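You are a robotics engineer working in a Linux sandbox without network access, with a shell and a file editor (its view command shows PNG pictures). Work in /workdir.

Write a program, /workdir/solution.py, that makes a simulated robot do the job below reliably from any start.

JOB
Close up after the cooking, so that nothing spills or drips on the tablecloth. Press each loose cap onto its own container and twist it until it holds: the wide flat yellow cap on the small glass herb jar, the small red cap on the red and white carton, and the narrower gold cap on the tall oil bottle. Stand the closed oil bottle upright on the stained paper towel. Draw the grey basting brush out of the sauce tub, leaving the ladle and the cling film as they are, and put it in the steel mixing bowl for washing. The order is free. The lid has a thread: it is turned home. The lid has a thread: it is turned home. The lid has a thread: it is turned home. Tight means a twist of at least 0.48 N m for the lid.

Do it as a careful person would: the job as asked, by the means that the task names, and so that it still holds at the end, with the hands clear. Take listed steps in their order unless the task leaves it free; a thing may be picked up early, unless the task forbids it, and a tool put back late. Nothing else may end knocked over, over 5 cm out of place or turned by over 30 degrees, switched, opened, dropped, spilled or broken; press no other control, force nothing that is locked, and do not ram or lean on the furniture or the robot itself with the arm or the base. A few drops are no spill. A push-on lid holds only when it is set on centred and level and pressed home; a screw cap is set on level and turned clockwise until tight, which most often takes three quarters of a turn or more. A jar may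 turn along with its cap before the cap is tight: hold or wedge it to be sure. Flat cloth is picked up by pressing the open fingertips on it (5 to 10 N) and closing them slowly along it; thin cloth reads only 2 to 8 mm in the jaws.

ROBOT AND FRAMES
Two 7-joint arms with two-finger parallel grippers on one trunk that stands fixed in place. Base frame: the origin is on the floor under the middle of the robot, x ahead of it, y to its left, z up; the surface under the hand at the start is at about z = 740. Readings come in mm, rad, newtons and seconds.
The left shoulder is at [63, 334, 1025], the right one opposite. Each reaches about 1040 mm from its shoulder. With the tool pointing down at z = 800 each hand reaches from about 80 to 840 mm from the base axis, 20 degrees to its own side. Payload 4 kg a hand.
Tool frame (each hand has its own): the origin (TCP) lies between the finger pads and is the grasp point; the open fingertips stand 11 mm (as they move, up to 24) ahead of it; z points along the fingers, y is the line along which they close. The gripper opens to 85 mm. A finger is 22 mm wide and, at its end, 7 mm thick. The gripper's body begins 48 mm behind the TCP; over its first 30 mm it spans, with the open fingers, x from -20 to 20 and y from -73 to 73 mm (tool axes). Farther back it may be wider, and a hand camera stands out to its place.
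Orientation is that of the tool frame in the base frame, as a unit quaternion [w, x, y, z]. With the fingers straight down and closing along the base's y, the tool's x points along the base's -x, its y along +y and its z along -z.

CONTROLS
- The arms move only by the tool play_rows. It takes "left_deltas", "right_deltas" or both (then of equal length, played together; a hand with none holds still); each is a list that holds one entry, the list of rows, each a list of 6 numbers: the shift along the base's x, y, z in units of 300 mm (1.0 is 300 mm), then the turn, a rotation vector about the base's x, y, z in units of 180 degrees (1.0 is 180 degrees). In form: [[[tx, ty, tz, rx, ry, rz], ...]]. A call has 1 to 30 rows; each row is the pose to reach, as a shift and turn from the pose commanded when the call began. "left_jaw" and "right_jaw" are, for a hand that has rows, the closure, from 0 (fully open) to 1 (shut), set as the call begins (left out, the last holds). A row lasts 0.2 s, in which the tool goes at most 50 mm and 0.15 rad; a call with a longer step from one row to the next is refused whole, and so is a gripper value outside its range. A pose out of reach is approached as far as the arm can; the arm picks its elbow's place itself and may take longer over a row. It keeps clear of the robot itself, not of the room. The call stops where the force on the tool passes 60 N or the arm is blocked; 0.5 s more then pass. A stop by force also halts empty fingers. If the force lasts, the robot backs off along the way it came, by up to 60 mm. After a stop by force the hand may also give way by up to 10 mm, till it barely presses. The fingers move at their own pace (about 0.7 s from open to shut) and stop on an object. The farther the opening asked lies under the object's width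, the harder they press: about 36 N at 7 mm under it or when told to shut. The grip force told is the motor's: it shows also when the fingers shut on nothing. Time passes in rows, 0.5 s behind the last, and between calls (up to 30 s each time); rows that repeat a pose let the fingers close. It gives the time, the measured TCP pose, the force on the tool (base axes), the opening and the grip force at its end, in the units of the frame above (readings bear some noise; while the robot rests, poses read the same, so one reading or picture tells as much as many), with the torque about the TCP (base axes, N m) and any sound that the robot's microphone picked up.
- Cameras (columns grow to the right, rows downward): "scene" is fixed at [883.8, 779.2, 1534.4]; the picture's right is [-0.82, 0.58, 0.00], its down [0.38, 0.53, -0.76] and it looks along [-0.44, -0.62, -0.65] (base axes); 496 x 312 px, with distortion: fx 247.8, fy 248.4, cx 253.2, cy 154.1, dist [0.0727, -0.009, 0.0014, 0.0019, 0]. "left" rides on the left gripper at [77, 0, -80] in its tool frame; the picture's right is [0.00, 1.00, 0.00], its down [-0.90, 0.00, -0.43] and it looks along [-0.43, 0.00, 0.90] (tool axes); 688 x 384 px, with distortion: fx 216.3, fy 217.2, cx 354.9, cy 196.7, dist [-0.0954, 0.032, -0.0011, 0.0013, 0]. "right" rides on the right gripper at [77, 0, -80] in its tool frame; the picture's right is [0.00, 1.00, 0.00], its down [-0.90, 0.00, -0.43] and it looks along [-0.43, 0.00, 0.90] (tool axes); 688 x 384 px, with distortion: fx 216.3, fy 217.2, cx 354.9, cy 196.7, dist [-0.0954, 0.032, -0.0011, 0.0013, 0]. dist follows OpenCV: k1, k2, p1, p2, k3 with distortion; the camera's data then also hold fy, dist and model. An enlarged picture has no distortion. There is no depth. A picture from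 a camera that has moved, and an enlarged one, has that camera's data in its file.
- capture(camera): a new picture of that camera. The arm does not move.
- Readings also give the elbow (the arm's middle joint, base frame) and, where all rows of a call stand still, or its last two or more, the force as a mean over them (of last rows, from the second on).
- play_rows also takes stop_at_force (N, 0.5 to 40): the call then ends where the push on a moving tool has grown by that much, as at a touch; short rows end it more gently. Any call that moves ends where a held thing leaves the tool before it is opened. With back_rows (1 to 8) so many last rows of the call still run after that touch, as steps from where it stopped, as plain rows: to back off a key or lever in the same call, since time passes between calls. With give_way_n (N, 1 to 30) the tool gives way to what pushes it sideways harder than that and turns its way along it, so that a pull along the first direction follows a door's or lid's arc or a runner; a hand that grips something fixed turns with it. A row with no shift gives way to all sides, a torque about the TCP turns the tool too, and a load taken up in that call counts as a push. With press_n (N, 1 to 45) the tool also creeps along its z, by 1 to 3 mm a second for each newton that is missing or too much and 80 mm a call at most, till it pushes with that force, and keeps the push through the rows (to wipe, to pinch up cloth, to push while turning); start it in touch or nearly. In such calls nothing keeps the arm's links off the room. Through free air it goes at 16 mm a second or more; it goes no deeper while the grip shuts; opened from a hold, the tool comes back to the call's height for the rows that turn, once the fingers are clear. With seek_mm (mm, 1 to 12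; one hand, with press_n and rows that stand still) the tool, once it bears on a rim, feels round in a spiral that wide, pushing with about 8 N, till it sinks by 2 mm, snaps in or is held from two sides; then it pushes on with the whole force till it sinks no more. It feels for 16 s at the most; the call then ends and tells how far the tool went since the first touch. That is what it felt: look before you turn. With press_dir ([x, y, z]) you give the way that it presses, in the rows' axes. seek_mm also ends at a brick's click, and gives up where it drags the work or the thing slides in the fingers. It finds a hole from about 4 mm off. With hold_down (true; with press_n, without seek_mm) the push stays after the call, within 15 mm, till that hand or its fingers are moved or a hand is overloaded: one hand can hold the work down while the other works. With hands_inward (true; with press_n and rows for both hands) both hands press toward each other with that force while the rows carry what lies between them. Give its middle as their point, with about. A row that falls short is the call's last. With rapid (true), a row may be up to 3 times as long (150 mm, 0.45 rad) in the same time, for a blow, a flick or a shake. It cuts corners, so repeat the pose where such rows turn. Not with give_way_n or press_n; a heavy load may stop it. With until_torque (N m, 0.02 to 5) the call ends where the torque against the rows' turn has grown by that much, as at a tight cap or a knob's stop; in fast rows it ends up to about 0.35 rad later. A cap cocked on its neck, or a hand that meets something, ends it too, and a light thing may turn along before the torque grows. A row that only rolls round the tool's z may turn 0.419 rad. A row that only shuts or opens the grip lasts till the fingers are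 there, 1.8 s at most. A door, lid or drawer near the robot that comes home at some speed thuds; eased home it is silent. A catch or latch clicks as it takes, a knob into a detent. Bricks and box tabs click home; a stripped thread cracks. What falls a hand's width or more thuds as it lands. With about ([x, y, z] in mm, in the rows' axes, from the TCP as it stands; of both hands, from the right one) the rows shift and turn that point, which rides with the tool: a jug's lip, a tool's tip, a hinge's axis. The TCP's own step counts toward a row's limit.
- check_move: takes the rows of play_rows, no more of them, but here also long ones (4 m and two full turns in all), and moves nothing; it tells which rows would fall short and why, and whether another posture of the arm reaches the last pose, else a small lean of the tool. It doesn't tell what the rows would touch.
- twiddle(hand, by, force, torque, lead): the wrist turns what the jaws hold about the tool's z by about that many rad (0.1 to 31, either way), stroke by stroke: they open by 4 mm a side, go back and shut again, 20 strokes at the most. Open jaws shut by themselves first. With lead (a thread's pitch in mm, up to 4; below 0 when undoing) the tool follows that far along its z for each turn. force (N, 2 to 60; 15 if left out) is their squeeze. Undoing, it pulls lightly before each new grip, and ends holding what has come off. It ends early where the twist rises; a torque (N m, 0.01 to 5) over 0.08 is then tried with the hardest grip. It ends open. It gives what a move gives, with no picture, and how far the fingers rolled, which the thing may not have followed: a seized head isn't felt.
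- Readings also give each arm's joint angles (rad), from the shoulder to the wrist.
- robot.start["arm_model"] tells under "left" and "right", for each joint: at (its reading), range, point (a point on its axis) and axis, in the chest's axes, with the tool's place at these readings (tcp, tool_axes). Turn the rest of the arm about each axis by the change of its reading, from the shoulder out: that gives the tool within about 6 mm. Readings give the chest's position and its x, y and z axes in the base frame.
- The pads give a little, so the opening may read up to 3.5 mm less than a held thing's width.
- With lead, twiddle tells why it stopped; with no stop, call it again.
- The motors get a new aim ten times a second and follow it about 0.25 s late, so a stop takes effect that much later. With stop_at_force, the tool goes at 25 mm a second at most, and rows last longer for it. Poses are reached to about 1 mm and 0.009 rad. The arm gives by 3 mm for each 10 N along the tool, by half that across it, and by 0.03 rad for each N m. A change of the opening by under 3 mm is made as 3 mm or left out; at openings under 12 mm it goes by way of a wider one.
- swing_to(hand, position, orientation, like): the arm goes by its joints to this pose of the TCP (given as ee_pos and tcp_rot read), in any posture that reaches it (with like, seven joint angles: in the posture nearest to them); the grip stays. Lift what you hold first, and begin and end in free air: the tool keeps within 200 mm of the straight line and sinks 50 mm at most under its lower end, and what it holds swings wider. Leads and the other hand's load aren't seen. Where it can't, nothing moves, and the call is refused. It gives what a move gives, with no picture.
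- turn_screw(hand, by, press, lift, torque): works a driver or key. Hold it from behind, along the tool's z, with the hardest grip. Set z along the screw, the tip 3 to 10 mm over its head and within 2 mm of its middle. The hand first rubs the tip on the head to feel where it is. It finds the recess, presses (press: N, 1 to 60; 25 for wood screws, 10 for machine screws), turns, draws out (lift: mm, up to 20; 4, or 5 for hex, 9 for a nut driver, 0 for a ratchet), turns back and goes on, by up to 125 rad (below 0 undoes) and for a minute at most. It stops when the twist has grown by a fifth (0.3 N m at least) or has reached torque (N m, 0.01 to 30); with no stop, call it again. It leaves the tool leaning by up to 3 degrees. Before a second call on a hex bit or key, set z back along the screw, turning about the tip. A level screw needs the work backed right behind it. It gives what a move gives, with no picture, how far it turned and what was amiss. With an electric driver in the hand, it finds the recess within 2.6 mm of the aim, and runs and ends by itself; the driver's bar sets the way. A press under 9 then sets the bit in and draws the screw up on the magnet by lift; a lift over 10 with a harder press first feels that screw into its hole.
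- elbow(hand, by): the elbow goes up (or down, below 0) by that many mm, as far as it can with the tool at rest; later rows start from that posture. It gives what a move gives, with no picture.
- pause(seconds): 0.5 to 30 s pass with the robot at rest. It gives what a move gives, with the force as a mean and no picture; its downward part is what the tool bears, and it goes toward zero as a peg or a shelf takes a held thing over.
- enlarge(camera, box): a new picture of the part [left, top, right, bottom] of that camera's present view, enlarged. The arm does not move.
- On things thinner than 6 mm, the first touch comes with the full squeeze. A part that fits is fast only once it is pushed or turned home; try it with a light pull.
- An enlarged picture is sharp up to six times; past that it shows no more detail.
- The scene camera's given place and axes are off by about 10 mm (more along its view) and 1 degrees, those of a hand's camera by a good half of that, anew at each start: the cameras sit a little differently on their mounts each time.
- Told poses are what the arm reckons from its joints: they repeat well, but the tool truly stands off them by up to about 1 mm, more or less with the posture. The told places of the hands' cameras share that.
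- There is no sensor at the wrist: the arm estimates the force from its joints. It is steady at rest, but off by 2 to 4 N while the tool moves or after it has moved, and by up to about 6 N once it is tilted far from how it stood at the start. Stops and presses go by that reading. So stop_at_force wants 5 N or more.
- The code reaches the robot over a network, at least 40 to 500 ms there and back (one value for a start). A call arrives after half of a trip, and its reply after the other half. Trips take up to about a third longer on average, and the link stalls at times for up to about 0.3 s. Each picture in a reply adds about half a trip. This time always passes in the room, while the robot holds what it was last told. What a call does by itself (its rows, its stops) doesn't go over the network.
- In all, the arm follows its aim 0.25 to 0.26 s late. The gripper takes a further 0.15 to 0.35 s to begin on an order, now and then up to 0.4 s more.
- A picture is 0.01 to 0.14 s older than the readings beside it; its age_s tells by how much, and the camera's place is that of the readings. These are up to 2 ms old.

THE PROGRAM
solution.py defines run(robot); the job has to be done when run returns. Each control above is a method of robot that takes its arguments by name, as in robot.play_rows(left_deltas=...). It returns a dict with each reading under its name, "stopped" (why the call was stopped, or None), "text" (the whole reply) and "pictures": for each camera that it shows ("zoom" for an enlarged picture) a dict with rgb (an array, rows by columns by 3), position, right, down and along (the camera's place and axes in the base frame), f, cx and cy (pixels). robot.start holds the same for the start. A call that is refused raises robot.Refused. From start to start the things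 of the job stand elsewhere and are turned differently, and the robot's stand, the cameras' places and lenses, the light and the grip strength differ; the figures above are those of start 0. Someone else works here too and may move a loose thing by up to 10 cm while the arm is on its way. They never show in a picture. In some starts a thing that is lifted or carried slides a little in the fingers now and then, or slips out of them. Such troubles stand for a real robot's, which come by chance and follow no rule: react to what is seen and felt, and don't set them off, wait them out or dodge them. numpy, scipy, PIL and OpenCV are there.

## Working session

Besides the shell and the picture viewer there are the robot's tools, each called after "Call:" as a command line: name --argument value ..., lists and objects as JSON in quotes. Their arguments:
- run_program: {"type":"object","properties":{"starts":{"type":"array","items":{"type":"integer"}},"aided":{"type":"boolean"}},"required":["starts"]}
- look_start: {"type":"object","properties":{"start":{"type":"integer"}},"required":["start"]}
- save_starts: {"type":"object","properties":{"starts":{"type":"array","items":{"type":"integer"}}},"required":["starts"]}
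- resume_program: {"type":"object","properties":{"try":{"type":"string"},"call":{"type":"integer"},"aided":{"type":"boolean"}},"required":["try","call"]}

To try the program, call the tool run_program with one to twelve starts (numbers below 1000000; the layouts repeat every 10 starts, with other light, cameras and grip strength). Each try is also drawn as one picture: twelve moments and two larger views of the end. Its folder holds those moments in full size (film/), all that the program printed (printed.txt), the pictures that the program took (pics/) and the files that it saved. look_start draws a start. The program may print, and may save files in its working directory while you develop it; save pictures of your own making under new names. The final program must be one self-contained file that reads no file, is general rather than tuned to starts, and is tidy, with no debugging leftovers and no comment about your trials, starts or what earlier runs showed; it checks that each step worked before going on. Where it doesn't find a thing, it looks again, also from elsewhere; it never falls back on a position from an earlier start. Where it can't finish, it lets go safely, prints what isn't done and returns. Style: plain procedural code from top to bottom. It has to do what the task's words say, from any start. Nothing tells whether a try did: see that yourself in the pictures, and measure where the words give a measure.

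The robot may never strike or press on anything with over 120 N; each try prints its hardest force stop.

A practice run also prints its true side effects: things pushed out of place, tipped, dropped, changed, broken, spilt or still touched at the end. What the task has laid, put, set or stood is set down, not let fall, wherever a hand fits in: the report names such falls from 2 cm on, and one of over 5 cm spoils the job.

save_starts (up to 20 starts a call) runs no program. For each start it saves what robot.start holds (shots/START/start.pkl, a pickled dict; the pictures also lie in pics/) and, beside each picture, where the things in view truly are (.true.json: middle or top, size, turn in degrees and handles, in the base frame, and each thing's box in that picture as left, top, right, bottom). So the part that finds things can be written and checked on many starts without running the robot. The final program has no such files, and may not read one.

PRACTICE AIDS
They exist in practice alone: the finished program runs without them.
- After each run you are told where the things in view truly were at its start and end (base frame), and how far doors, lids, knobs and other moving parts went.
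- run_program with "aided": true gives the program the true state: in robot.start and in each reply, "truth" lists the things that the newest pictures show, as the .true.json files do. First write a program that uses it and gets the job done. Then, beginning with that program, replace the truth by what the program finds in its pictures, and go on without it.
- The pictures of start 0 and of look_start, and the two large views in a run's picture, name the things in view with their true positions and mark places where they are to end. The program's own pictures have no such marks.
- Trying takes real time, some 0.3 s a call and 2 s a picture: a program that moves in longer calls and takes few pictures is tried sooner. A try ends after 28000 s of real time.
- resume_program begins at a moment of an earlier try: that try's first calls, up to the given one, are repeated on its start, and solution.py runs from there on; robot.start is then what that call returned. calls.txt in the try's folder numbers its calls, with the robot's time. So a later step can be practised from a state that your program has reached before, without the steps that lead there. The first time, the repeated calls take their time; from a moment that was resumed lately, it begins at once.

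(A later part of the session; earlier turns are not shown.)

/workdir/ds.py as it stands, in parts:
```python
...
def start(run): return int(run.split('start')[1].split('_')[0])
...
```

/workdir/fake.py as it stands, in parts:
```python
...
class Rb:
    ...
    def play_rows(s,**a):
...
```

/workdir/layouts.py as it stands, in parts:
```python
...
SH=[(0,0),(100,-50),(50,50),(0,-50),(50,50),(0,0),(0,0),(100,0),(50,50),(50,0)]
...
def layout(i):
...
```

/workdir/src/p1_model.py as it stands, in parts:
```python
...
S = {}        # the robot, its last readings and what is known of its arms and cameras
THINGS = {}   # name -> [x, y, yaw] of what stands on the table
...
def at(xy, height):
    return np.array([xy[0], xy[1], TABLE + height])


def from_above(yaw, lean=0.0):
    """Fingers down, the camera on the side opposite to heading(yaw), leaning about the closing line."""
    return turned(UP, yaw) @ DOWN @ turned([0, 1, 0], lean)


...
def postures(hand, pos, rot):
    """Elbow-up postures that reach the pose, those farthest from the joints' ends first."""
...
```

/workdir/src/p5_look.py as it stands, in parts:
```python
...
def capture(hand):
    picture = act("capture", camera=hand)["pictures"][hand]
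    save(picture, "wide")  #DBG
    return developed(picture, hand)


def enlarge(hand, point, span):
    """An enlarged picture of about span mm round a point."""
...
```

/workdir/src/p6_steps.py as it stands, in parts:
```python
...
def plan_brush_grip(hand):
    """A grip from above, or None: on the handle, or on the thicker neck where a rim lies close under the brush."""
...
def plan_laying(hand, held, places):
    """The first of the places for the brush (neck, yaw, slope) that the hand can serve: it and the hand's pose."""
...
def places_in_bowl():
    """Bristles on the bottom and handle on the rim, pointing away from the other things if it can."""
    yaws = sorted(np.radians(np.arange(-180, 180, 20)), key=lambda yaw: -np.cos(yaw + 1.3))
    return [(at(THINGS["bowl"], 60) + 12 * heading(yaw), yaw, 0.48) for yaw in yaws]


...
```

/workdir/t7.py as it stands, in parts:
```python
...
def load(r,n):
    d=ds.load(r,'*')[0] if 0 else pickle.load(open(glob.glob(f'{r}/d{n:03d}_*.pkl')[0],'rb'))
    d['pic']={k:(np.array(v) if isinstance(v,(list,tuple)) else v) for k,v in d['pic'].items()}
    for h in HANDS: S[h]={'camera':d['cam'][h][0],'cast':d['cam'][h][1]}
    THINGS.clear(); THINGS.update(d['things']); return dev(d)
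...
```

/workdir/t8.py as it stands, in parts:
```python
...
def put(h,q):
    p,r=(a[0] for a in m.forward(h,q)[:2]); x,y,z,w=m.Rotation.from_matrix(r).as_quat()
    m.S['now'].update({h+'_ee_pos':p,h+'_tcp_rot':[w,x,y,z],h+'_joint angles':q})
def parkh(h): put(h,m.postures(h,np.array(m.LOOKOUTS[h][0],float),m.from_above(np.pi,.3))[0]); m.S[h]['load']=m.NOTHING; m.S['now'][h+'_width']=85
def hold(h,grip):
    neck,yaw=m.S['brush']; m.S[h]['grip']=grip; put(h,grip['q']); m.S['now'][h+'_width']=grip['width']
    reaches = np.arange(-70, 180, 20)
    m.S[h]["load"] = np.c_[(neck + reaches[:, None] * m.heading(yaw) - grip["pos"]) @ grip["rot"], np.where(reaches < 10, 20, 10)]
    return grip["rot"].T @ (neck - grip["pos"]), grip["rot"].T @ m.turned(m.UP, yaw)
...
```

```bash
cd /workdir; cat src/p4_see.py; ls runs | tail -30
```

```text
# ---------------------------------------------------------------- reading pictures

def lens_pose(picture):
    """Place and axes (right, down, along) of the camera, with its mount's measured error taken out."""
    axes = np.array([picture["right"], picture["down"], picture["along"]], float).T
    error = S[picture["hand"]]["camera"]
    return picture["position"] + axes @ error[:3], axes @ turned(error[3:], 1.0)


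def project(picture, points):
    place, axes = lens_pose(picture)
    seen = (np.asarray(points, float) - place) @ axes
    x, y = (seen[..., k] / np.maximum(seen[..., 2], 1.0) for k in range(2))
    if picture.get("dist") is not None:
        k1, k2, p1, p2, _ = picture["dist"]
        r2 = np.minimum(x * x + y * y, 4.0)
        gain = 1 + k1 * r2 + k2 * r2 * r2
        x, y = x * gain + 2 * p1 * x * y + p2 * (r2 + 2 * x * x), y * gain + p1 * (r2 + 2 * y * y) + 2 * p2 * x * y
    return np.stack([picture["cx"] + picture["f"] * x, picture["cy"] + picture.get("fy", picture["f"]) * y], -1)


def on_level(picture, pixel, height):
    """Where the ray through a pixel of an enlarged picture is that high over the table."""
    place, axes = lens_pose(picture)
    ray = axes @ [pixel[0] - picture["cx"], pixel[1] - picture["cy"], picture["f"]]
    return (place + ray * (TABLE + height - place[2]) / ray[2])[:2]


def developed(picture, hand):
    """The picture with its colours as shares of the tablecloth's white."""
    rgb = np.asarray(picture["rgb"], np.float32)
    least = cv2.blur(rgb, (5, 5)).min(2)
    low, high = np.percentile(least, (80, 96))
    white = np.median(rgb[(least >= low) & (least <= high)], axis=0)
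    cast = S[hand].setdefault("cast", white / white.mean())
    return dict(picture, hand=hand, rgb=rgb / (cast * white.mean()))


def colours(picture, points):
    """The colours that a picture shows at a grid of points; NaN outside it."""
    pixels = project(picture, points).astype(np.float32)
    return cv2.remap(picture["rgb"], pixels, None, cv2.INTER_LINEAR, borderValue=(np.nan,) * 3)


def ramp(values, zero, one):
    return np.clip((values - zero) / (one - zero), 0, 1)


def likeness(rgb, kind):
    """How much colours look like a kind of surface, from 0 to 1."""
    logs = np.log(rgb + 0.05)
    red, yellow, light = logs[..., 0] - logs[..., 1], logs[..., 1] - logs[..., 2], rgb.mean(-1)
    if kind == "red":
        return ramp(red, 0.3, 0.6) * ramp(yellow, 0.3, 0.18)
    if kind == "yellow":
        return ramp(yellow, 0.25, 0.5) * ramp(red, 0.06, 0.13) * ramp(red, 0.45, 0.35)
    if kind == "lemon":
        return ramp(yellow, 0.5, 1.0) * ramp(red, 0.06, 0.13) * ramp(red, 0.45, 0.35)
    if kind == "herbs":
        return ramp(yellow, 0.12, 0.3) * ramp(red, 0.06, -0.01)
    if kind == "glass":
        return ramp(yellow - red, 0.0, 0.08) * ramp(light, 0.85, 0.65) * ramp(red, 0.16, 0.1)
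    if kind == "bore":
        return ramp(light, 0.38, 0.24) * ramp(red, 0.0, 0.04) * ramp(red, 0.22, 0.15) * ramp(yellow, 0.26, 0.18)
    if kind == "slate":
        return ramp(red + yellow, -0.03, -0.1) * ramp(light, 0.9, 0.75) * ramp(light, 0.25, 0.4)
    if kind == "paper":
        return ramp(rgb[..., 0], 0.8, 1.15)
    if kind == "light":
        return rgb.max(-1)
    plain = ramp(np.hypot(red, yellow), 0.22, 0.12)
    return plain * (ramp(light, 0.5, 0.75) if kind == "white" else ramp(light, 0.7, 0.4))


def level_map(pictures, xs, ys, height, kind):
    """The likeness on a level grid, as a mean over the pictures in which steep views count most."""
    points = np.stack(np.broadcast_arrays(xs[:, None], ys, TABLE + height), -1)
    total, weights = 0.0, 1e-3
    for picture in pictures:
        like = likeness(colours(picture, points), kind)
        rays = picture["position"] - points
        weight = np.isfinite(like) * (rays[..., 2] / np.linalg.norm(rays, axis=-1)) ** 2
        total, weights = total + weight * np.nan_to_num(like), weights + weight
    return (total / weights).astype(np.float32)


def stencil(bands, reach, yaw):
    """Weights on a square grid that take the mean over each band round a core of the thing."""
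    u = reach[:, None] * np.cos(yaw) + reach * np.sin(yaw)
    v = reach * np.cos(yaw) - reach[:, None] * np.sin(yaw)
    total = 0.0
    for (middle, long, wide, taper), inner, outer, weight in bands:
        a, b = np.abs(u - middle) - long, np.abs(v) - wide - taper * (u - middle)
        distance = np.hypot(np.maximum(a, 0), np.maximum(b, 0)) + np.minimum(np.maximum(a, b), 0)
        step = reach[1] - reach[0]
        band = ramp(distance, inner - step / 2, inner + step / 2) * ramp(distance, outer + step / 2, outer - step / 2)
        total = total + weight * band / band.sum()
    return total.astype(np.float32)


def search(pictures, marks, low, high, step, yaws=(0.0,), rises=(0.0,), barred=()):
    """The best fit of a thing's marks between two corners on the table: [x, y, yaw], rise and score."""
    size = max(np.hypot(abs(core[0]) + core[1], core[2]) + outer for _, _, core, _, outer, _ in marks)
    rim = int(size / step) + 1
    wide_xs, wide_ys = (low[k] + step * np.arange(-rim, int((high[k] - low[k]) / step) + rim + 1) for k in range(2))
    xs, ys = wide_xs[rim:-rim], wide_ys[rim:-rim]
    penalty = sum(9.0 * (np.hypot(xs[:, None] - x, ys - y) < 30) for x, y, _ in barred)
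    layers = sorted({mark[:2] for mark in marks})
    maps = {rise: [level_map(pictures, wide_xs, wide_ys, height + rise, kind) for height, kind in layers]
            for rise in rises}
    best = None
    for yaw in yaws:
        stencils = [stencil([mark[2:] for mark in marks if mark[:2] == layer], step * np.arange(-rim, rim + 1), yaw)
                    for layer in layers]
        for rise in rises:
            scores = sum(cv2.matchTemplate(a, b, cv2.TM_CCORR) for a, b in zip(maps[rise], stencils)) - penalty
            if best is None or scores.max() > best[0].max():
                best = scores, yaw, rise
    scores, yaw, rise = best
    i, j = np.unravel_index(scores.argmax(), scores.shape)
    hill = np.maximum(scores - scores[i, j] + 0.06, 0) * (np.hypot(xs[:, None] - xs[i], ys - ys[j]) < 10 * step)
    return [hill.sum(1) @ xs / hill.sum(), hill.sum(0) @ ys / hill.sum(), yaw], rise, float(scores[i, j])


def search_near(pictures, marks, place, reach, step, **options):
    return search(pictures, marks, np.subtract(place[:2], reach), np.add(place[:2], reach), step, **options)


# A mark is a band that should look like a kind of surface (or, with a weight below 0, should not):
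# height, kind, core, inner and outer distance from the core, weight. A core is a point or a level
# quadrangle: its middle along the thing, half length, half width and taper.
POINT = (0, 0, 0, 0)


def patch(height, kind, radius, inner, outer, core=POINT):
    return [(height, kind, core, -200, radius, 1.0), (height, kind, core, inner, outer, -1.0)]


def border(height, kind, radius, band, weight=1.0, core=POINT):
    return [(height, kind, core, radius - band, radius, weight), (height, kind, core, radius, radius + band, -weight)]


FROM_AFAR = {
    "bottle": [(height, "glass", POINT, -1, radius, 1 / 6)
               for height, radius in ((20, 24), (80, 24), (140, 24), (190, 24), (240, 10), (275, 10))],
    "carton": [(121, "red", POINT, 17, 24, 1.0), (121, "red", POINT, 52, 64, -1.0)],
    "jar": patch(66, "herbs", 10, 26, 36) + patch(106, "yellow", 16, 26, 36),
    "bowl": [(110, "dark", POINT, 70, 106, 1.0), (110, "dark", POINT, 118, 140, -1.0)],
    "yellow cap": patch(18, "lemon", 17, 24, 32),
    "gold cap": patch(20, "yellow", 13, 20, 28),
    "red cap": patch(11, "red", 10, 18, 28),
}
FROM_NEAR = {
    "bottle": border(268, "bore", 8.3, 3, 0.6) + border(288, "light", 10.3, 2, 0.5)
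    + [(195, "glass", POINT, 20, 29, 0.4), (195, "glass", POINT, -1, 9, -0.4)],
    "carton": [(122, "red", POINT, 11, 15.8, -1.0), (122, "red", POINT, 15.8, 19, 1.0)],
    "jar": border(88, "herbs", 12.5, 2),
    "bowl": border(110, "dark", 109, 8),
    "yellow cap": border(18, "yellow", 18.8, 3),
    "gold cap": border(20, "yellow", 15.6, 3),
    "red cap": border(11, "red", 12.8, 3),
}
CAPPED = {
    "bottle": border(294, "yellow", 15.8, 3),
    "carton": [(138, "red", POINT, 10, 12.5, 0.7), (122, "red", POINT, 14.6, 15.8, -0.7),
               (122, "red", POINT, 17, 22, 0.3), (122, "red", POINT, 47, 52, -0.3)],
    "jar": border(106, "yellow", 19, 3),
}
OUTLINES = {"bottle": border(195, "white", 11, 3, -1.0, (0, 20, 20, 0)),
            "carton": border(121, "red", 0, 4, 1.0, (0, 37, 23.5, 0))}
TOWEL = patch(0, "paper", 0, 0, 40, (0, 125, 114, 0))
# The brush's head and bristles, lying flat and on edge, measured from the middle of the head's neck.
BRUSH_VIEWS = (border(9, "slate", 0, 7, 0.6, (-17, 26, 16, -0.19)) + border(9, "dark", 0, 7, 0.4, (-64, 20, 19, 0)),
               border(15, "slate", 0, 7, 0.6, (-17, 26, 9, 0)) + border(15, "dark", 0, 7, 0.4, (-64, 20, 8, 0)))


def blanked(pictures, shapes):
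    """The pictures with upright prisms blanked out, so that neither they nor what they cover count."""
    angles = np.linspace(0, 2 * np.pi, 16, endpoint=False) + 0.01
    circle = np.c_[np.cos(angles), np.sin(angles)]
    pictures = [dict(picture, rgb=picture["rgb"].copy()) for picture in pictures]
    for picture in pictures:
        for x, y, yaw, long, wide, corner, height in shapes:
            plan = np.sign(circle) * (long - corner, wide - corner) + circle * (corner + 4)
            plan = plan @ turned(UP, yaw)[:2, :2].T + (x, y)
            corners = project(picture, [at(point, z) for point in plan for z in (0, height)])
            cv2.fillConvexPoly(picture["rgb"], cv2.convexHull(corners.astype(np.int32)), (np.nan,) * 3)
    return pictures


def fit_camera(hand, pictures):
    """Find how a hand camera sits on its mount from pictures of the yellow cap; returns the misfit in mm."""
    height, radius = CAPS["yellow cap"][1], 19.13
    angles, radii = np.linspace(0, 2 * np.pi, 90), np.arange(0.05, 26, 0.1)
    spokes = np.array([heading(angle) for angle in angles])[:, None] * radii[:, None]
    S[hand]["camera"], sights = np.zeros(6), []
    for picture in pictures:
        middle = at(search_near([picture], FROM_NEAR["yellow cap"], THINGS["yellow cap"], 35, 0.4)[0], height)
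        seen = 0.1 * np.median(np.nansum(likeness(colours(picture, middle + spokes), "yellow"), axis=1))
        sights.append((project(picture, middle), seen / (picture["position"][2] - middle[2])))

    def misfits(values):
        S[hand]["camera"] = values[:6] * (1, 1, 1, 0.002, 0.002, 0.002)
        rows = [(*(on_level(picture, pixel, height) - values[6:]),
                 3 * (size * (lens_pose(picture)[0][2] - TABLE - height) - radius))
                for picture, (pixel, size) in zip(pictures, sights)]
        return np.r_[np.ravel(rows), values[:6] / 20]

    best = least_squares(misfits, np.r_[np.zeros(6), THINGS["yellow cap"][:2]]).x
    return np.abs(misfits(best)[:-6]).max()
027_start68
027_start69
027_start71
027_start73
027_start76
027_start79
028_start70
028_start72
028_start74
028_start79
028_start81
028_start88
029_start2
029_start6
029_start9
030_start77
030_start80
030_start82
030_start83
030_start84
030_start85
030_start86
030_start87
030_start89
030_start91
030_start98
030_start99
031_start91
032_start80
033_start80
```

```bash
cd /workdir; export OMP_NUM_THREADS=1; cat > t8b.py <<'EOF'
from t8 import *
import itertools
a,b=int(sys.argv[1]),int(sys.argv[2])
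for i in range(a,b):
  out=f'{i}: '
  for yw in (-0.95,-1.3,-1.57,-1.75,-1.95):
    m.THINGS.clear(); m.THINGS.update(layout(i)); tw=m.THINGS['towel']; tw[0]-=8; m.S['edge']=tw[0]-135; m.S['middle']=tw[1]-238
    for h in m.HANDS: parkh(h)
    m.S['brush']=(np.array([tw[0]+241,tw[1]+216,837.]),6.11)
    g=m.plan_brush_grip('left'); held=hold('left',g)
    try:
        m.S['brush'],p,r,q=m.plan_laying('left',held,[(m.at(tw,10)+[-10,-15,0],yw,0.0)])
    except m.Trouble as t:
        out+=f'| {yw} nolay '; continue
    out+=f'| {yw} q6 {q[6]:.1f} '
    parkh('left'); B=m.S['brush']
    parkh('right'); m.S['brush']=B
    put('right',m.postures('right',np.array([350,100,1100.]),m.from_above(B[1]+np.pi))[0])
    g=m.plan_brush_grip('right')
    if g is None: out+='no grip '; continue
    held=hold('right',g); out+=f"{'H' if held[1][0,0]>0 else 'B'} "
    try:
        b_,p,r,q=m.plan_laying('right',held,m.places_in_bowl()); out+=f"{np.degrees(b_[1]):.0f} "
    except m.Trouble as t: out+='NOBOWL '
  print(out,flush=True)
EOF
(timeout 550 python3 t8b.py 0 5 > a.txt 2>&1 &) ; sleep 3; timeout 550 python3 t8b.py 5 10 > b.txt 2>&1; sleep 5; cat a.txt b.txt
```

```text
0: | -0.95 q6 0.6 H -100 | -1.3 q6 0.9 H -100 | -1.57 nolay | -1.75 nolay | -1.95 q6 1.6 B NOBOWL 
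1: | -0.95 q6 0.5 H -80 | -1.3 q6 0.8 H -80 | -1.57 nolay | -1.75 nolay | -1.95 q6 1.6 B NOBOWL 
2: | -0.95 q6 0.7 H -80 | -1.3 q6 1.2 H -80 | -1.57 nolay | -1.75 nolay | -1.95 q6 1.8 B NOBOWL 
3: | -0.95 q6 0.4 H -80 | -1.3 q6 0.7 H -80 | -1.57 nolay | -1.75 nolay | -1.95 q6 1.5 B NOBOWL 
4: | -0.95 q6 0.7 H -80 | -1.3 q6 1.2 H -80 | -1.57 nolay | -1.75 nolay | -1.95 q6 1.8 B NOBOWL 
5: | -0.95 q6 0.6 H -100 | -1.3 q6 0.9 H -100 | -1.57 nolay | -1.75 nolay | -1.95 q6 1.6 B NOBOWL 
6: | -0.95 q6 0.6 H -80 | -1.3 q6 0.9 H -80 | -1.57 nolay | -1.75 nolay | -1.95 q6 1.6 B NOBOWL 
7: | -0.95 q6 0.6 H -80 | -1.3 q6 1.0 H -80 | -1.57 nolay | -1.75 nolay | -1.95 q6 1.7 B NOBOWL 
8: | -0.95 q6 0.7 H -80 | -1.3 q6 1.2 H -80 | -1.57 nolay | -1.75 nolay | -1.95 q6 1.8 B NOBOWL 
9: | -0.95 q6 0.6 H -80 | -1.3 q6 0.9 H -80 | -1.57 nolay | -1.75 nolay | -1.95 q6 1.6 B NOBOWL 
```

```bash
cd /workdir; ls runs/030_start91 runs/030_start91/film; cat runs/030_start91/printed.txt; head -80 runs/030_start91/calls.txt
```

```text
runs/030_start91:
calls.txt
film
film.png
pics
printed.txt
solution.py

runs/030_start91/film:
00_0s.png
01_35s.png
02_74s.png
03_108s.png
04_155s.png
05_218s.png
06_343s.png
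07_474s.png
08_615s.png
09_724s.png
10_861s.png
11_958s.png
Looking again: right hand: stopped in row 4 (right hand): the held thing left the tool; the commanded pose is now the measured one.
The cap of the jar is tight: 0.82 N m after 4.7 rad.
The cap of the carton is tight: 0.92 N m after 4.9 rad.
The cap of the bottle is tight: 0.72 N m after 5.1 rad.
Looking again: the bottle no longer hangs free in the fingers.
Done.
1 5.3 s play_rows
2 6.8 s play_rows
3 7.0 s capture
4 9.8 s play_rows
5 13.0 s swing_to
6 13.2 s capture
7 18.7 s play_rows
8 20.2 s play_rows
9 23.6 s swing_to
10 23.8 s capture
11 26.4 s play_rows
12 29.4 s swing_to
13 29.6 s capture
14 32.3 s play_rows
15 34.8 s swing_to
16 35.0 s capture
17 40.1 s play_rows
18 44.0 s swing_to
19 48.7 s play_rows
20 48.9 s enlarge
21 51.2 s play_rows
22 51.4 s enlarge
23 56.9 s play_rows
24 58.4 s play_rows
25 58.6 s enlarge
26 60.9 s play_rows
27 61.0 s enlarge
28 62.3 s play_rows
29 65.0 s swing_to
30 67.7 s swing_to
31 71.6 s play_rows
32 71.8 s enlarge
33 74.0 s play_rows
34 74.3 s enlarge
35 79.8 s play_rows
36 81.3 s play_rows
37 81.5 s enlarge
38 83.8 s play_rows
39 84.0 s enlarge
40 85.3 s play_rows
41 87.8 s play_rows
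42 90.1 s swing_to
43 90.3 s capture
44 93.0 s play_rows
45 95.2 s swing_to
46 95.4 s capture
47 99.3 s play_rows
48 99.5 s capture
49 102.2 s play_rows
50 104.9 s swing_to
51 105.1 s capture
52 107.7 s play_rows
53 110.8 s swing_to
54 111.0 s capture
55 113.5 s play_rows
56 113.7 s enlarge
57 116.1 s play_rows
58 116.3 s enlarge
59 118.8 s play_rows
60 119.0 s enlarge
61 122.5 s play_rows
62 122.7 s capture
63 127.0 s play_rows
64 127.2 s enlarge
65 130.5 s play_rows
66 130.7 s enlarge
67 133.2 s play_rows
68 133.4 s enlarge
69 138.4 s play_rows
70 138.6 s capture
71 140.7 s play_rows
72 143.7 s play_rows
73 146.4 s play_rows
74 146.6 s enlarge
75 148.4 s play_rows
76 148.7 s enlarge
77 151.6 s play_rows
78 153.3 s play_rows
79 154.6 s play_rows
80 157.5 s play_rows
```

View /workdir/o.png

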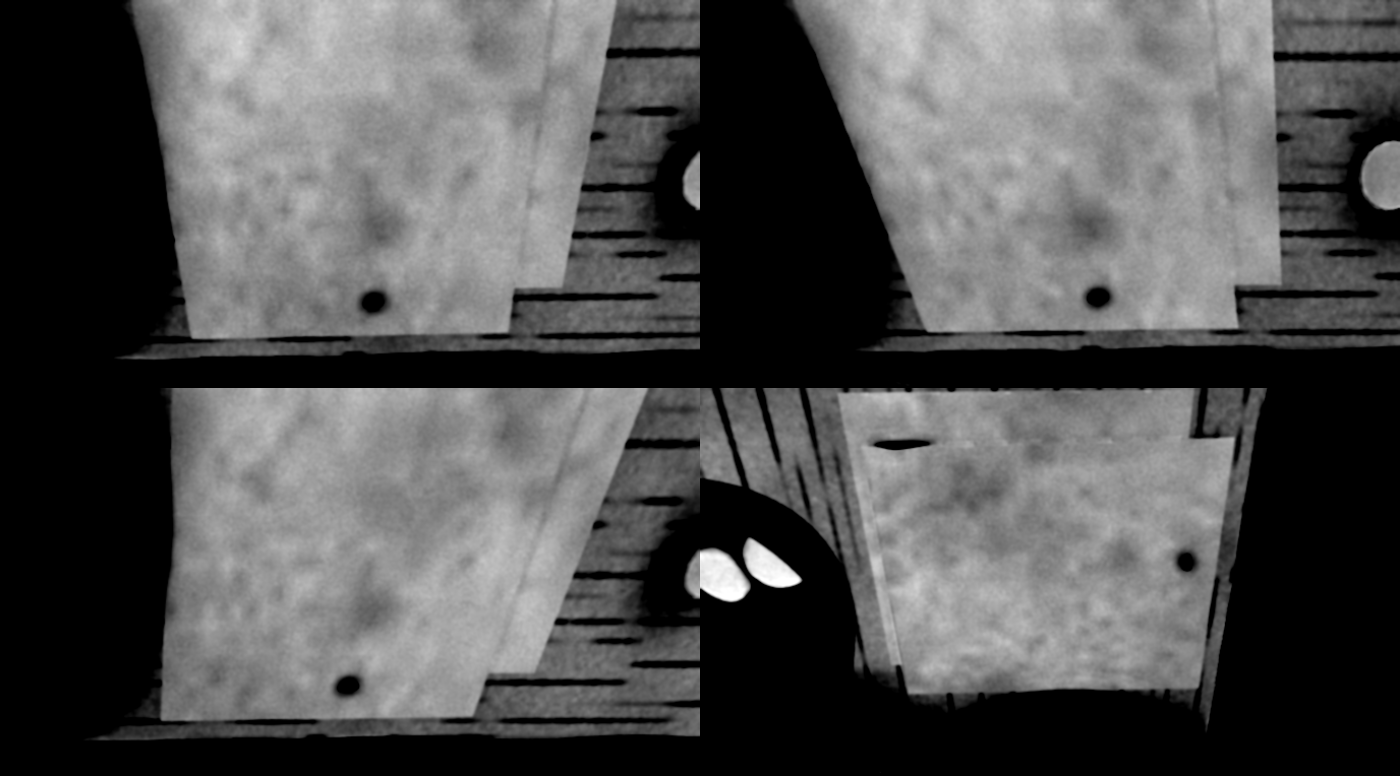

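```bash
cd /workdir; cat ortho.py; ls runs/030_start91/pics | head -120 | tr '\n' ' '; sed -n 80,125p runs/030_start91/calls.txt
```

```text
import sys,json,cv2,numpy as np
run=sys.argv[1]; x0,x1,y0,y1=map(float,sys.argv[2].split(',')); ims=[]
for n in sys.argv[3:]:
    im=cv2.imread(f'{run}/pics/{n}.png'); j=json.load(open(f'{run}/pics/{n}.json'))
    xs=np.arange(x1,x0,-1.2); ys=np.arange(y1,y0,-1.2)
    P=np.stack(np.broadcast_arrays(xs[:,None],ys,741.),-1)-np.array(j['position'])
    s=P@np.array([j['right'],j['down'],j['along']]).T; x,y=s[...,0]/s[...,2],s[...,1]/s[...,2]
    if j.get('dist'):
        k1,k2,p1,p2,_=j['dist']; r2=x*x+y*y; g=1+k1*r2+k2*r2*r2; x,y=x*g,y*g
    o=cv2.remap(im,np.stack([j['cx']+j['f']*x,j['cy']+j.get('fy',j['f'])*y],-1).astype(np.float32),None,cv2.INTER_LINEAR)
    o=np.clip((o.astype(float)-90)*1.8,0,255).astype(np.uint8)
    cv2.putText(o,n,(4,14),0,.45,(0,0,255),1); ims.append(o)
while len(ims)%4: ims.append(np.zeros_like(ims[0]))
cv2.imwrite('o.png',np.vstack([np.hstack(ims[i:i+4]) for i in range(0,len(ims),4)]))
000_left.json 000_left.png 000_right.json 000_right.png 000_scene.json 000_scene.png 004_left.json 004_left.png 008_left.json 008_left.png 013_right.json 013_right.png 018_right.json 018_right.png 022_right.json 022_right.png 028_zoom.json 028_zoom.png 030_zoom.json 030_zoom.png 034_zoom.json 034_zoom.png 036_zoom.json 036_zoom.png 043_zoom.json 043_zoom.png 046_zoom.json 046_zoom.png 050_zoom.json 050_zoom.png 052_zoom.json 052_zoom.png 057_left.json 057_left.png 061_left.json 061_left.png 064_right.json 064_right.png 068_right.json 068_right.png 072_right.json 072_right.png 075_zoom.json 075_zoom.png 077_zoom.json 077_zoom.png 079_zoom.json 079_zoom.png 082_right.json 082_right.png 084_zoom.json 084_zoom.png 087_zoom.json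 087_zoom.png 089_zoom.json 089_zoom.png 092_right.json 092_right.png 097_zoom.json 097_zoom.png 099_zoom.json 099_zoom.png 125_zoom.json 125_zoom.png 128_zoom.json 128_zoom.png 144_left.json 144_left.png 147_left.json 147_left.png 149_right.json 149_right.png 153_right.json 153_right.png 156_right.json 156_right.png 158_right.json 158_right.png 161_zoom.json 161_zoom.png 163_zoom.json 163_zoom.png 177_right.json 177_right.png 185_right.json 185_right.png 188_left.json 188_left.png 192_left.json 192_left.png 194_right.json 194_right.png 197_right.json 197_right.png 201_right.json 201_right.png 203_zoom.json 203_zoom.png 214_zoom.json 214_zoom.png 216_zoom.json 216_zoom.png 218_zoom.json 218_zoom.png 224_zoom.json 224_zoom.png 269_zoom.json 269_zoom.png 279_left.json 279_left.png 282_left.json 282_left.png 285_right.json 285_right.png 289_right.json 289_right.png 292_right.json 292_right.png 294_zoom.json 294_zoom.png 80 157.5 s play_rows
81 158.4 s play_rows
82 159.3 s play_rows
83 160.2 s play_rows
84 162.2 s play_rows
85 163.7 s play_rows
86 165.4 s play_rows
87 168.7 s play_rows
88 170.4 s play_rows
89 173.6 s play_rows
90 174.9 s play_rows
91 177.0 s play_rows
92 178.9 s play_rows
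93 181.8 s play_rows
94 184.1 s swing_to
95 187.1 s swing_to
96 190.0 s swing_to
97 192.8 s swing_to
98 193.0 s enlarge
99 194.8 s play_rows
100 195.1 s enlarge
101 198.3 s play_rows
102 200.8 s play_rows
103 202.1 s play_rows
104 205.0 s play_rows
105 205.9 s play_rows
106 206.8 s play_rows
107 207.7 s play_rows
108 209.2 s play_rows
109 210.7 s play_rows
110 212.2 s play_rows
111 214.2 s play_rows
112 215.7 s play_rows
113 218.2 s play_rows
114 218.4 s capture
115 221.1 s play_rows
116 223.4 s swing_to
117 223.6 s capture
118 226.3 s play_rows
119 226.5 s capture
120 229.2 s play_rows
121 231.7 s swing_to
122 231.8 s capture
123 234.5 s play_rows
124 237.6 s swing_to
125 237.8 s capture
```

```bash
cd /workdir; python3 - <<'EOF'
import cv2,numpy as np
ims=[cv2.imread(f'runs/030_start91/pics/{n}_zoom.png') for n in ('125','128','161','163')]
ims=[cv2.resize(np.clip((i.astype(float)-60)*1.5,0,255).astype(np.uint8),(690,520)) for i in ims]
cv2.imwrite('o.png',np.vstack([np.hstack(ims[:2]),np.hstack(ims[2:])]))
EOF
```

```text
(no output)
```

View /workdir/o.png

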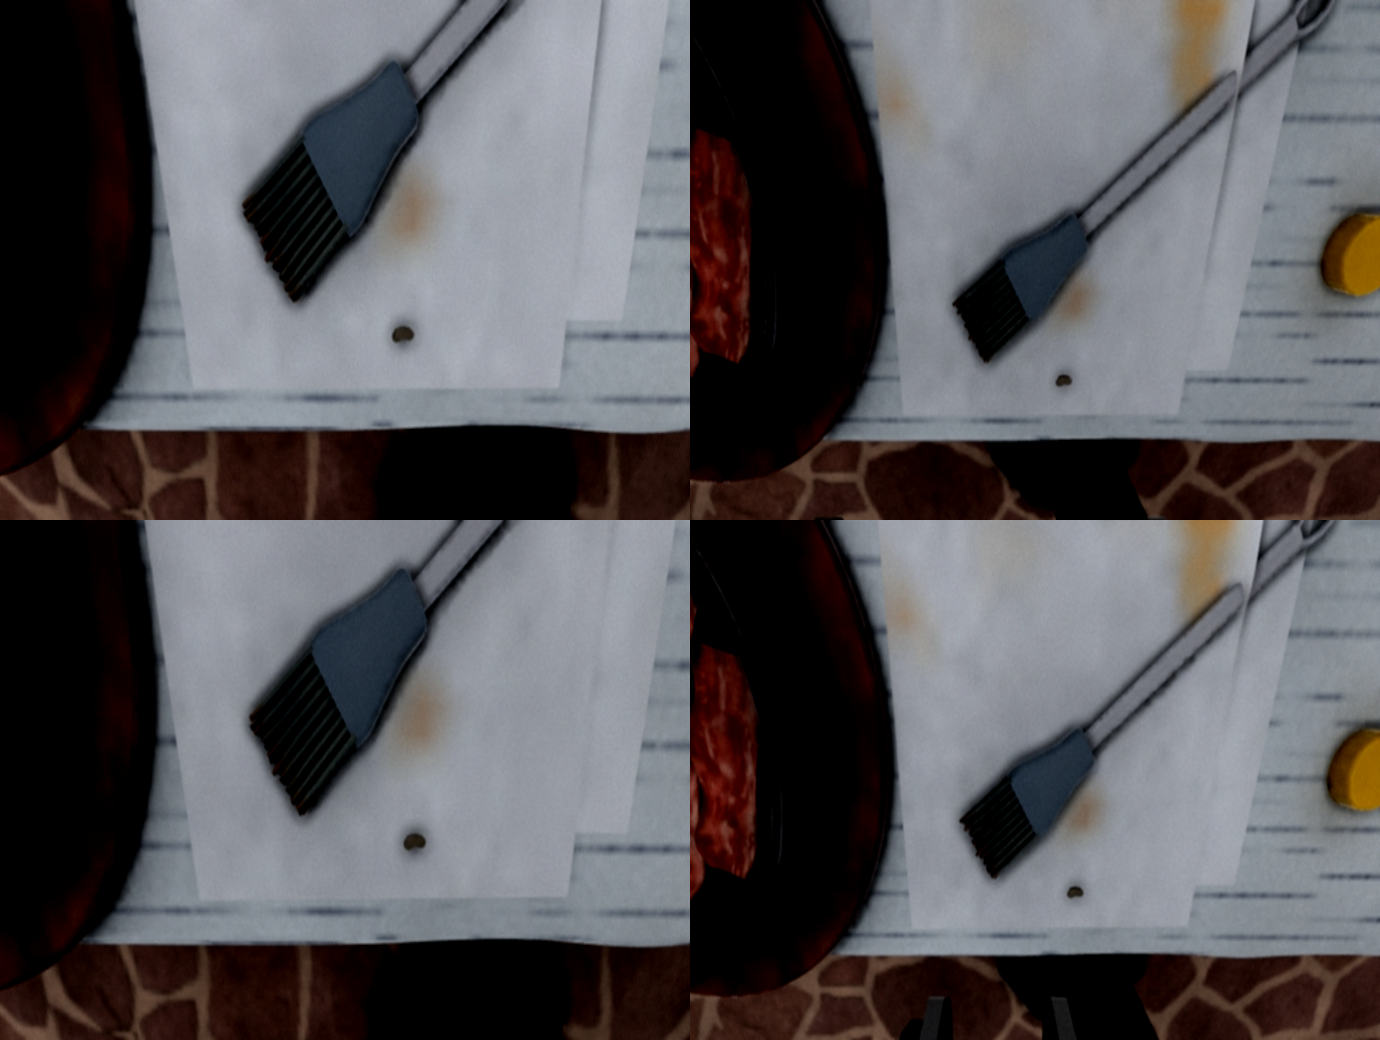

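```bash
cd /workdir; cat > cross.py <<'EOF'
import sys,glob,json,cv2,numpy as np,os
from layouts import SH
ims=[]
for run in sys.argv[1:]:
    st=int(run.split('start')[1]); dx,dy=SH[st%10]; tx,ty=358+dx,238+dy
    c=[]
    for f in sorted(glob.glob(run+'/pics/*_zoom.json')):
        j=json.load(open(f)); p=j['position']
        if abs(p[0]-tx)<130 and abs(p[1]-ty)<110 and p[2]<1120 and j['f']<1000: c.append((f,j))
    best=None
    for f,j in c[:2]:
        im=cv2.imread(f[:-5]+'.png')
        xs=np.arange(tx+110,tx-50,-.6); ys=np.arange(ty-50,ty-170,-.6)
        P=np.stack(np.broadcast_arrays(xs[:,None],ys,745.),-1)-np.array(j['position'])
        s=P@np.array([j['right'],j['down'],j['along']]).T; x,y=s[...,0]/s[...,2],s[...,1]/s[...,2]
        o=cv2.remap(im,np.stack([j['cx']+j['f']*x,j['cy']+j['f']*y],-1).astype(np.float32),None,cv2.INTER_LINEAR)
        if best is None or (o.sum(2)>0).sum()>(best.sum(2)>0).sum(): best=o
    if best is None: continue
    o=best; w=np.median(o[o.sum(2)>0]) if o.any() else 100
    o=np.clip((o.astype(float)/w-.45)*330,0,255).astype(np.uint8)
    cv2.putText(o,os.path.basename(run),(4,14),0,.45,(0,0,255),1); ims.append(o)
while len(ims)%7: ims.append(np.zeros_like(ims[0]))
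cv2.imwrite('o.png',np.vstack([np.hstack(ims[i:i+7]) for i in range(0,len(ims),7)]))
EOF
python3 cross.py runs/030_* runs/028_* runs/027_*
```

```text
(no output)
```

View /workdir/o.png

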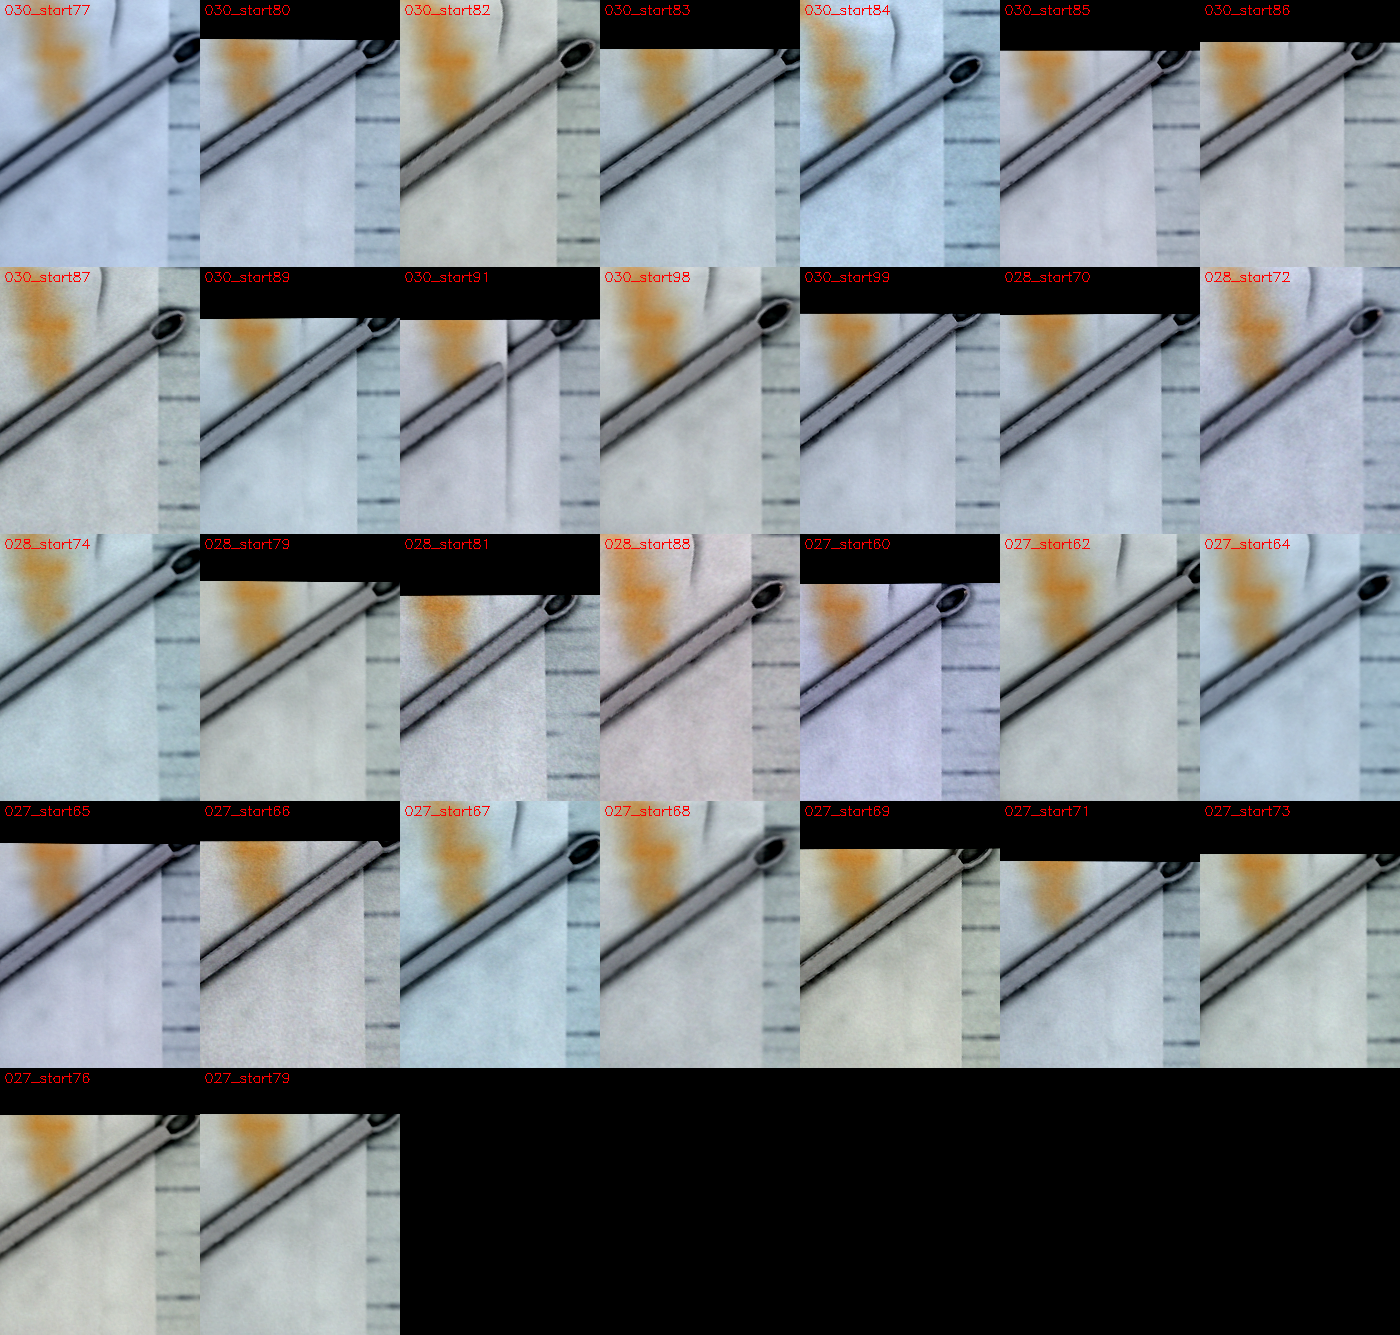

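```bash
cd /workdir; cat runs/031_start91/solution.py | head -40; cat runs/031_start91/calls.txt | tail -8; cat runs/030_start91/pics/000_scene.json
```

```text
import numpy as np, cv2
def run(robot):
    print(robot.start["right_ee_pos"], robot.start["right_width"], robot.start["right_wrist_force"])
    r = robot.capture(camera="scene")
    t = r["truth"]
    t = t["things"] if isinstance(t, dict) else t
    for o in t:
        if "towel" in o["name"] or "brush" in o["name"]:
            print({k: v for k, v in o.items() if k not in ("box", "corners")})
    robot.enlarge(camera="scene", box=[120, 90, 280, 210])
    robot.capture(camera="right")
137 260.6 s play_rows
138 261.4 s play_rows
139 262.9 s play_rows
140 264.5 s play_rows
141 266.0 s play_rows
142 266.2 s capture
143 266.4 s enlarge
144 266.7 s capture
{"position": [14.8, -18.9, 1469.3], "right": [-0.2576, -0.9662, 0.0], "down": [-0.855, 0.228, -0.4658], "along": [0.45, -0.12, -0.8849], "f": 191.6, "cx": 253.2, "cy": 154.1, "fy": 192.1, "dist": [0.0727, -0.009, 0.0014, 0.0019, 0], "model": "radial", "age_s": 0.018}
```

```bash
cd /workdir; cat > solution.py <<'EOF'
import numpy as np
def run(robot):
    def look(tag):
        r = robot.capture(camera="left")
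        p = robot.capture(camera="scene")["pictures"]["scene"]
        s = (np.array([470, 140, 780.]) - p["position"]) @ np.array([p["right"], p["down"], p["along"]]).T
        u, v = p["cx"] + p["f"] * s[0] / s[2], p["cy"] + p["f"] * s[1] / s[2]
        r = robot.enlarge(camera="scene", box=[int(u - 45), int(v - 34), int(u + 45), int(v + 34)])
        t = r["truth"]
        t = t["things"] if isinstance(t, dict) else t
        for o in t:
            if "brush" in o["name"]:
                print(tag, {k: v for k, v in o.items() if k not in ("box",)})
    def down(mm, n, **kw):
        r = robot.play_rows(left_deltas=[[[0, 0, -mm * (k + 1) / n / 300, 0, 0, 0] for k in range(n)]], **kw)
        print(r["left_ee_pos"], r["left_wrist_force"], r["left_torque"], r["left_width"], r["stopped"])
    print(robot.start["left_ee_pos"], robot.start["left_tcp_rot"], robot.start["left_width"])
    look("high")
    down(120, 5)
    look("low")
    down(50, 17, stop_at_force=7)
    look("touch")
    robot.play_rows(left_deltas=[[[0] * 6]], left_jaw=1 - 49 / 85)
    look("open")
EOF
```

```text
(no output)
```

Call:
resume_program --try "030_start91" --call 87 --aided true

```text
start 91: the program ran to its end; ended at 179 s after 15 calls; force stops 0; side effects: none; picture: runs/034_start91/film.png
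truly, at the start (base frame, mm): spice jar middle [368.0, -206.0, 790.0], turned -68.0 degrees; passata carton middle [519.0, -216.0, 806.0], turned -134.0 degrees; olive oil bottle middle [508.0, -356.0, 884.0], turned -141.0 degrees; stained paper towel middle [458.0, 188.0, 741.0], its own corners [[333.0, 73.0, 740.0], [583.0, 75.0, 741.0], [582.0, 303.0, 740.0], [330.0, 301.0, 740.0]], 100% lying open; basting brush middle [739.0, 393.0, 837.0], turned -11.0 degrees; steel mixing bowl middle [419.0, -608.0, 795.0], turned -101.0 degrees
truly, at the end (base frame, mm): spice jar middle [368.0, -206.0, 790.0], turned -68.0 degrees; passata carton middle [519.0, -216.0, 806.0], turned -134.0 degrees; olive oil bottle middle [508.0, -356.0, 884.0], turned -141.0 degrees; stained paper towel middle [460.0, 190.0, 741.0], its own corners [[336.0, 75.0, 740.0], [585.0, 77.0, 741.0], [585.0, 305.0, 740.0], [333.0, 303.0, 740.0]], 100% lying open; basting brush middle [464.0, 135.0, 749.0], turned -55.0 degrees; steel mixing bowl middle [419.0, -608.0, 795.0], turned -101.0 degrees; clean paper towel middle [479.0, 156.0, 740.0], its own corners [[365.0, 40.0, 740.0], [593.0, 41.0, 740.0], [592.0, 271.0, 740.0], [364.0, 270.0, 740.0]], 100% lying open; burnt crumb middle [358.0, 172.0, 743.0], turned 97.0 degrees; lid middle [430.0, -30.0, 749.0], turned 0.0 degrees; egg yolk middle [657.0, 160.0, 749.0]; bacon rasher middle [430.0, 407.0, 764.0]; glass bowl middle [683.0, 171.0, 783.0], turned 0.0 degrees; bacon rasher middle [500.0, 425.0, 765.0]; cling film middle [637.0, 361.0, 817.0], turned -7.0 degrees; egg yolk middle [699.0, 172.0, 749.0]; bacon rasher middle [418.0, 450.0, 765.0]
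[437.5, 174.3, 916.9] [0.0, 0.89, -0.456, 0.0] 29.1
high {'name': 'basting brush', 'centre': [464.0, 134.0, 897.0], 'size': [270.0, 41.0, 18.0], 'yaw': -56.0, 'tilt': 2, 'foot_top_z': [882.0, 912.0]}
[437.7, 174.2, 796.0] [0.5, -1.4, -0.7] [0.18, 0.13, -0.02] 29.1 None
low {'name': 'basting brush', 'centre': [464.0, 134.0, 777.0], 'size': [270.0, 41.0, 18.0], 'yaw': -56.0, 'tilt': 2, 'foot_top_z': [763.0, 791.0]}
[436.9, 173.2, 767.2] [-0.8, -1.4, 0.0] [-0.01, 0.01, 0.02] 29.1 stopped in row 13 (left hand): the force on the tool changed by as much as was asked; the commanded pose now lies on the row's line, as far along as the tool got
touch {'name': 'basting brush', 'centre': [464.0, 133.0, 749.0], 'size': [270.0, 41.0, 18.0], 'yaw': -56.0, 'tilt': 1, 'foot_top_z': [738.0, 760.0]}
open {'name': 'basting brush', 'centre': [464.0, 135.0, 749.0], 'size': [270.0, 41.0, 18.0], 'yaw': -55.0, 'tilt': 1, 'foot_top_z': [739.0, 760.0]}
```

```bash
cd /workdir; cp final_030.py solution.py; ls runs | tail -2
```

```text
033_start80
034_start91
```

```bash
cd /workdir; ls runs/034_start91/pics | tail -26 | grep png | tr '\n' ' '; python3 - <<'EOF'
import cv2,numpy as np,glob
z=sorted(glob.glob('runs/034_start91/pics/*_zoom.png'))[-4:]; l=sorted(glob.glob('runs/034_start91/pics/*_left.png'))[-4:]
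f=lambda n,s: cv2.resize(np.clip((cv2.imread(n).astype(float)-60)*1.5,0,255).astype(np.uint8),s)
cv2.imwrite('o.png',np.vstack([np.hstack([f(n,(380,290)) for n in z]),np.hstack([f(n,(760,424)) for n in l[2:]])]))
EOF
```

```text
114_left.png 115_scene.png 116_zoom.png 118_left.png 119_scene.png 120_zoom.png 122_left.png 123_scene.png 124_zoom.png 126_left.png 127_scene.png 128_zoom.png 
```

View /workdir/o.png

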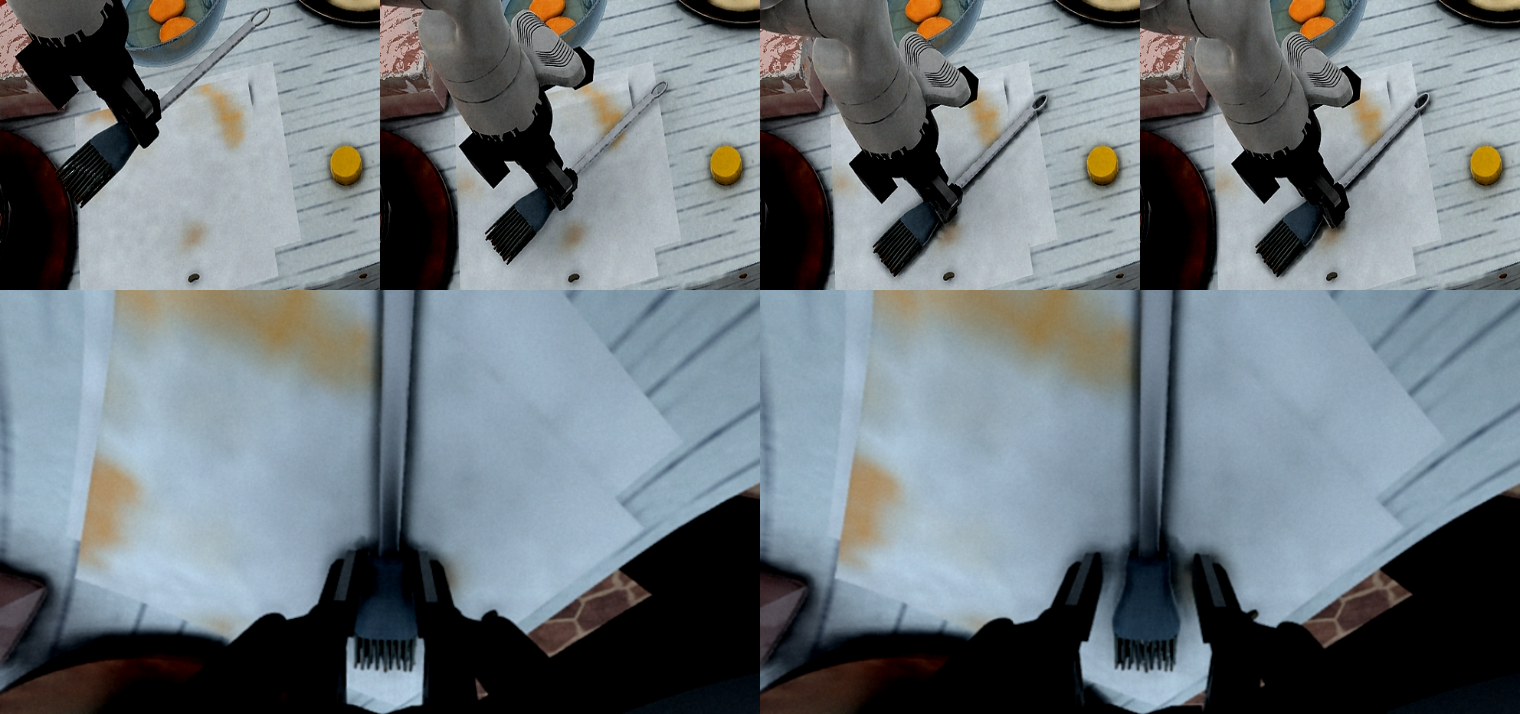

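```bash
cd /workdir; cat > solution.py <<'EOF'
import numpy as np
def run(robot):
    def look(tag):
        p = robot.capture(camera="scene")["pictures"]["scene"]
        s = (np.array([510, 90, 745.]) - p["position"]) @ np.array([p["right"], p["down"], p["along"]]).T
        u, v = p["cx"] + p["f"] * s[0] / s[2], p["cy"] + p["f"] * s[1] / s[2]
        r = robot.enlarge(camera="scene", box=[int(u - 32), int(v - 24), int(u + 32), int(v + 24)])
        t = r["truth"]
        t = t["things"] if isinstance(t, dict) else t
        for o in t:
            if "brush" in o["name"]:
                print(tag, {k: v for k, v in o.items() if k not in ("box",)})
    print(robot.start["left_ee_pos"], robot.start["left_wrist_force"], robot.start["left_torque"], robot.start["left_width"])
    look("touch")
    robot.play_rows(left_deltas=[[[0] * 6]], left_jaw=1 - 49 / 85)
    look("open")
    robot.play_rows(left_deltas=[[[0, 0, 25 * k / 300, 0, 0, 0] for k in range(1, 6)]])
    look("up")
EOF
```

```text
(no output)
```

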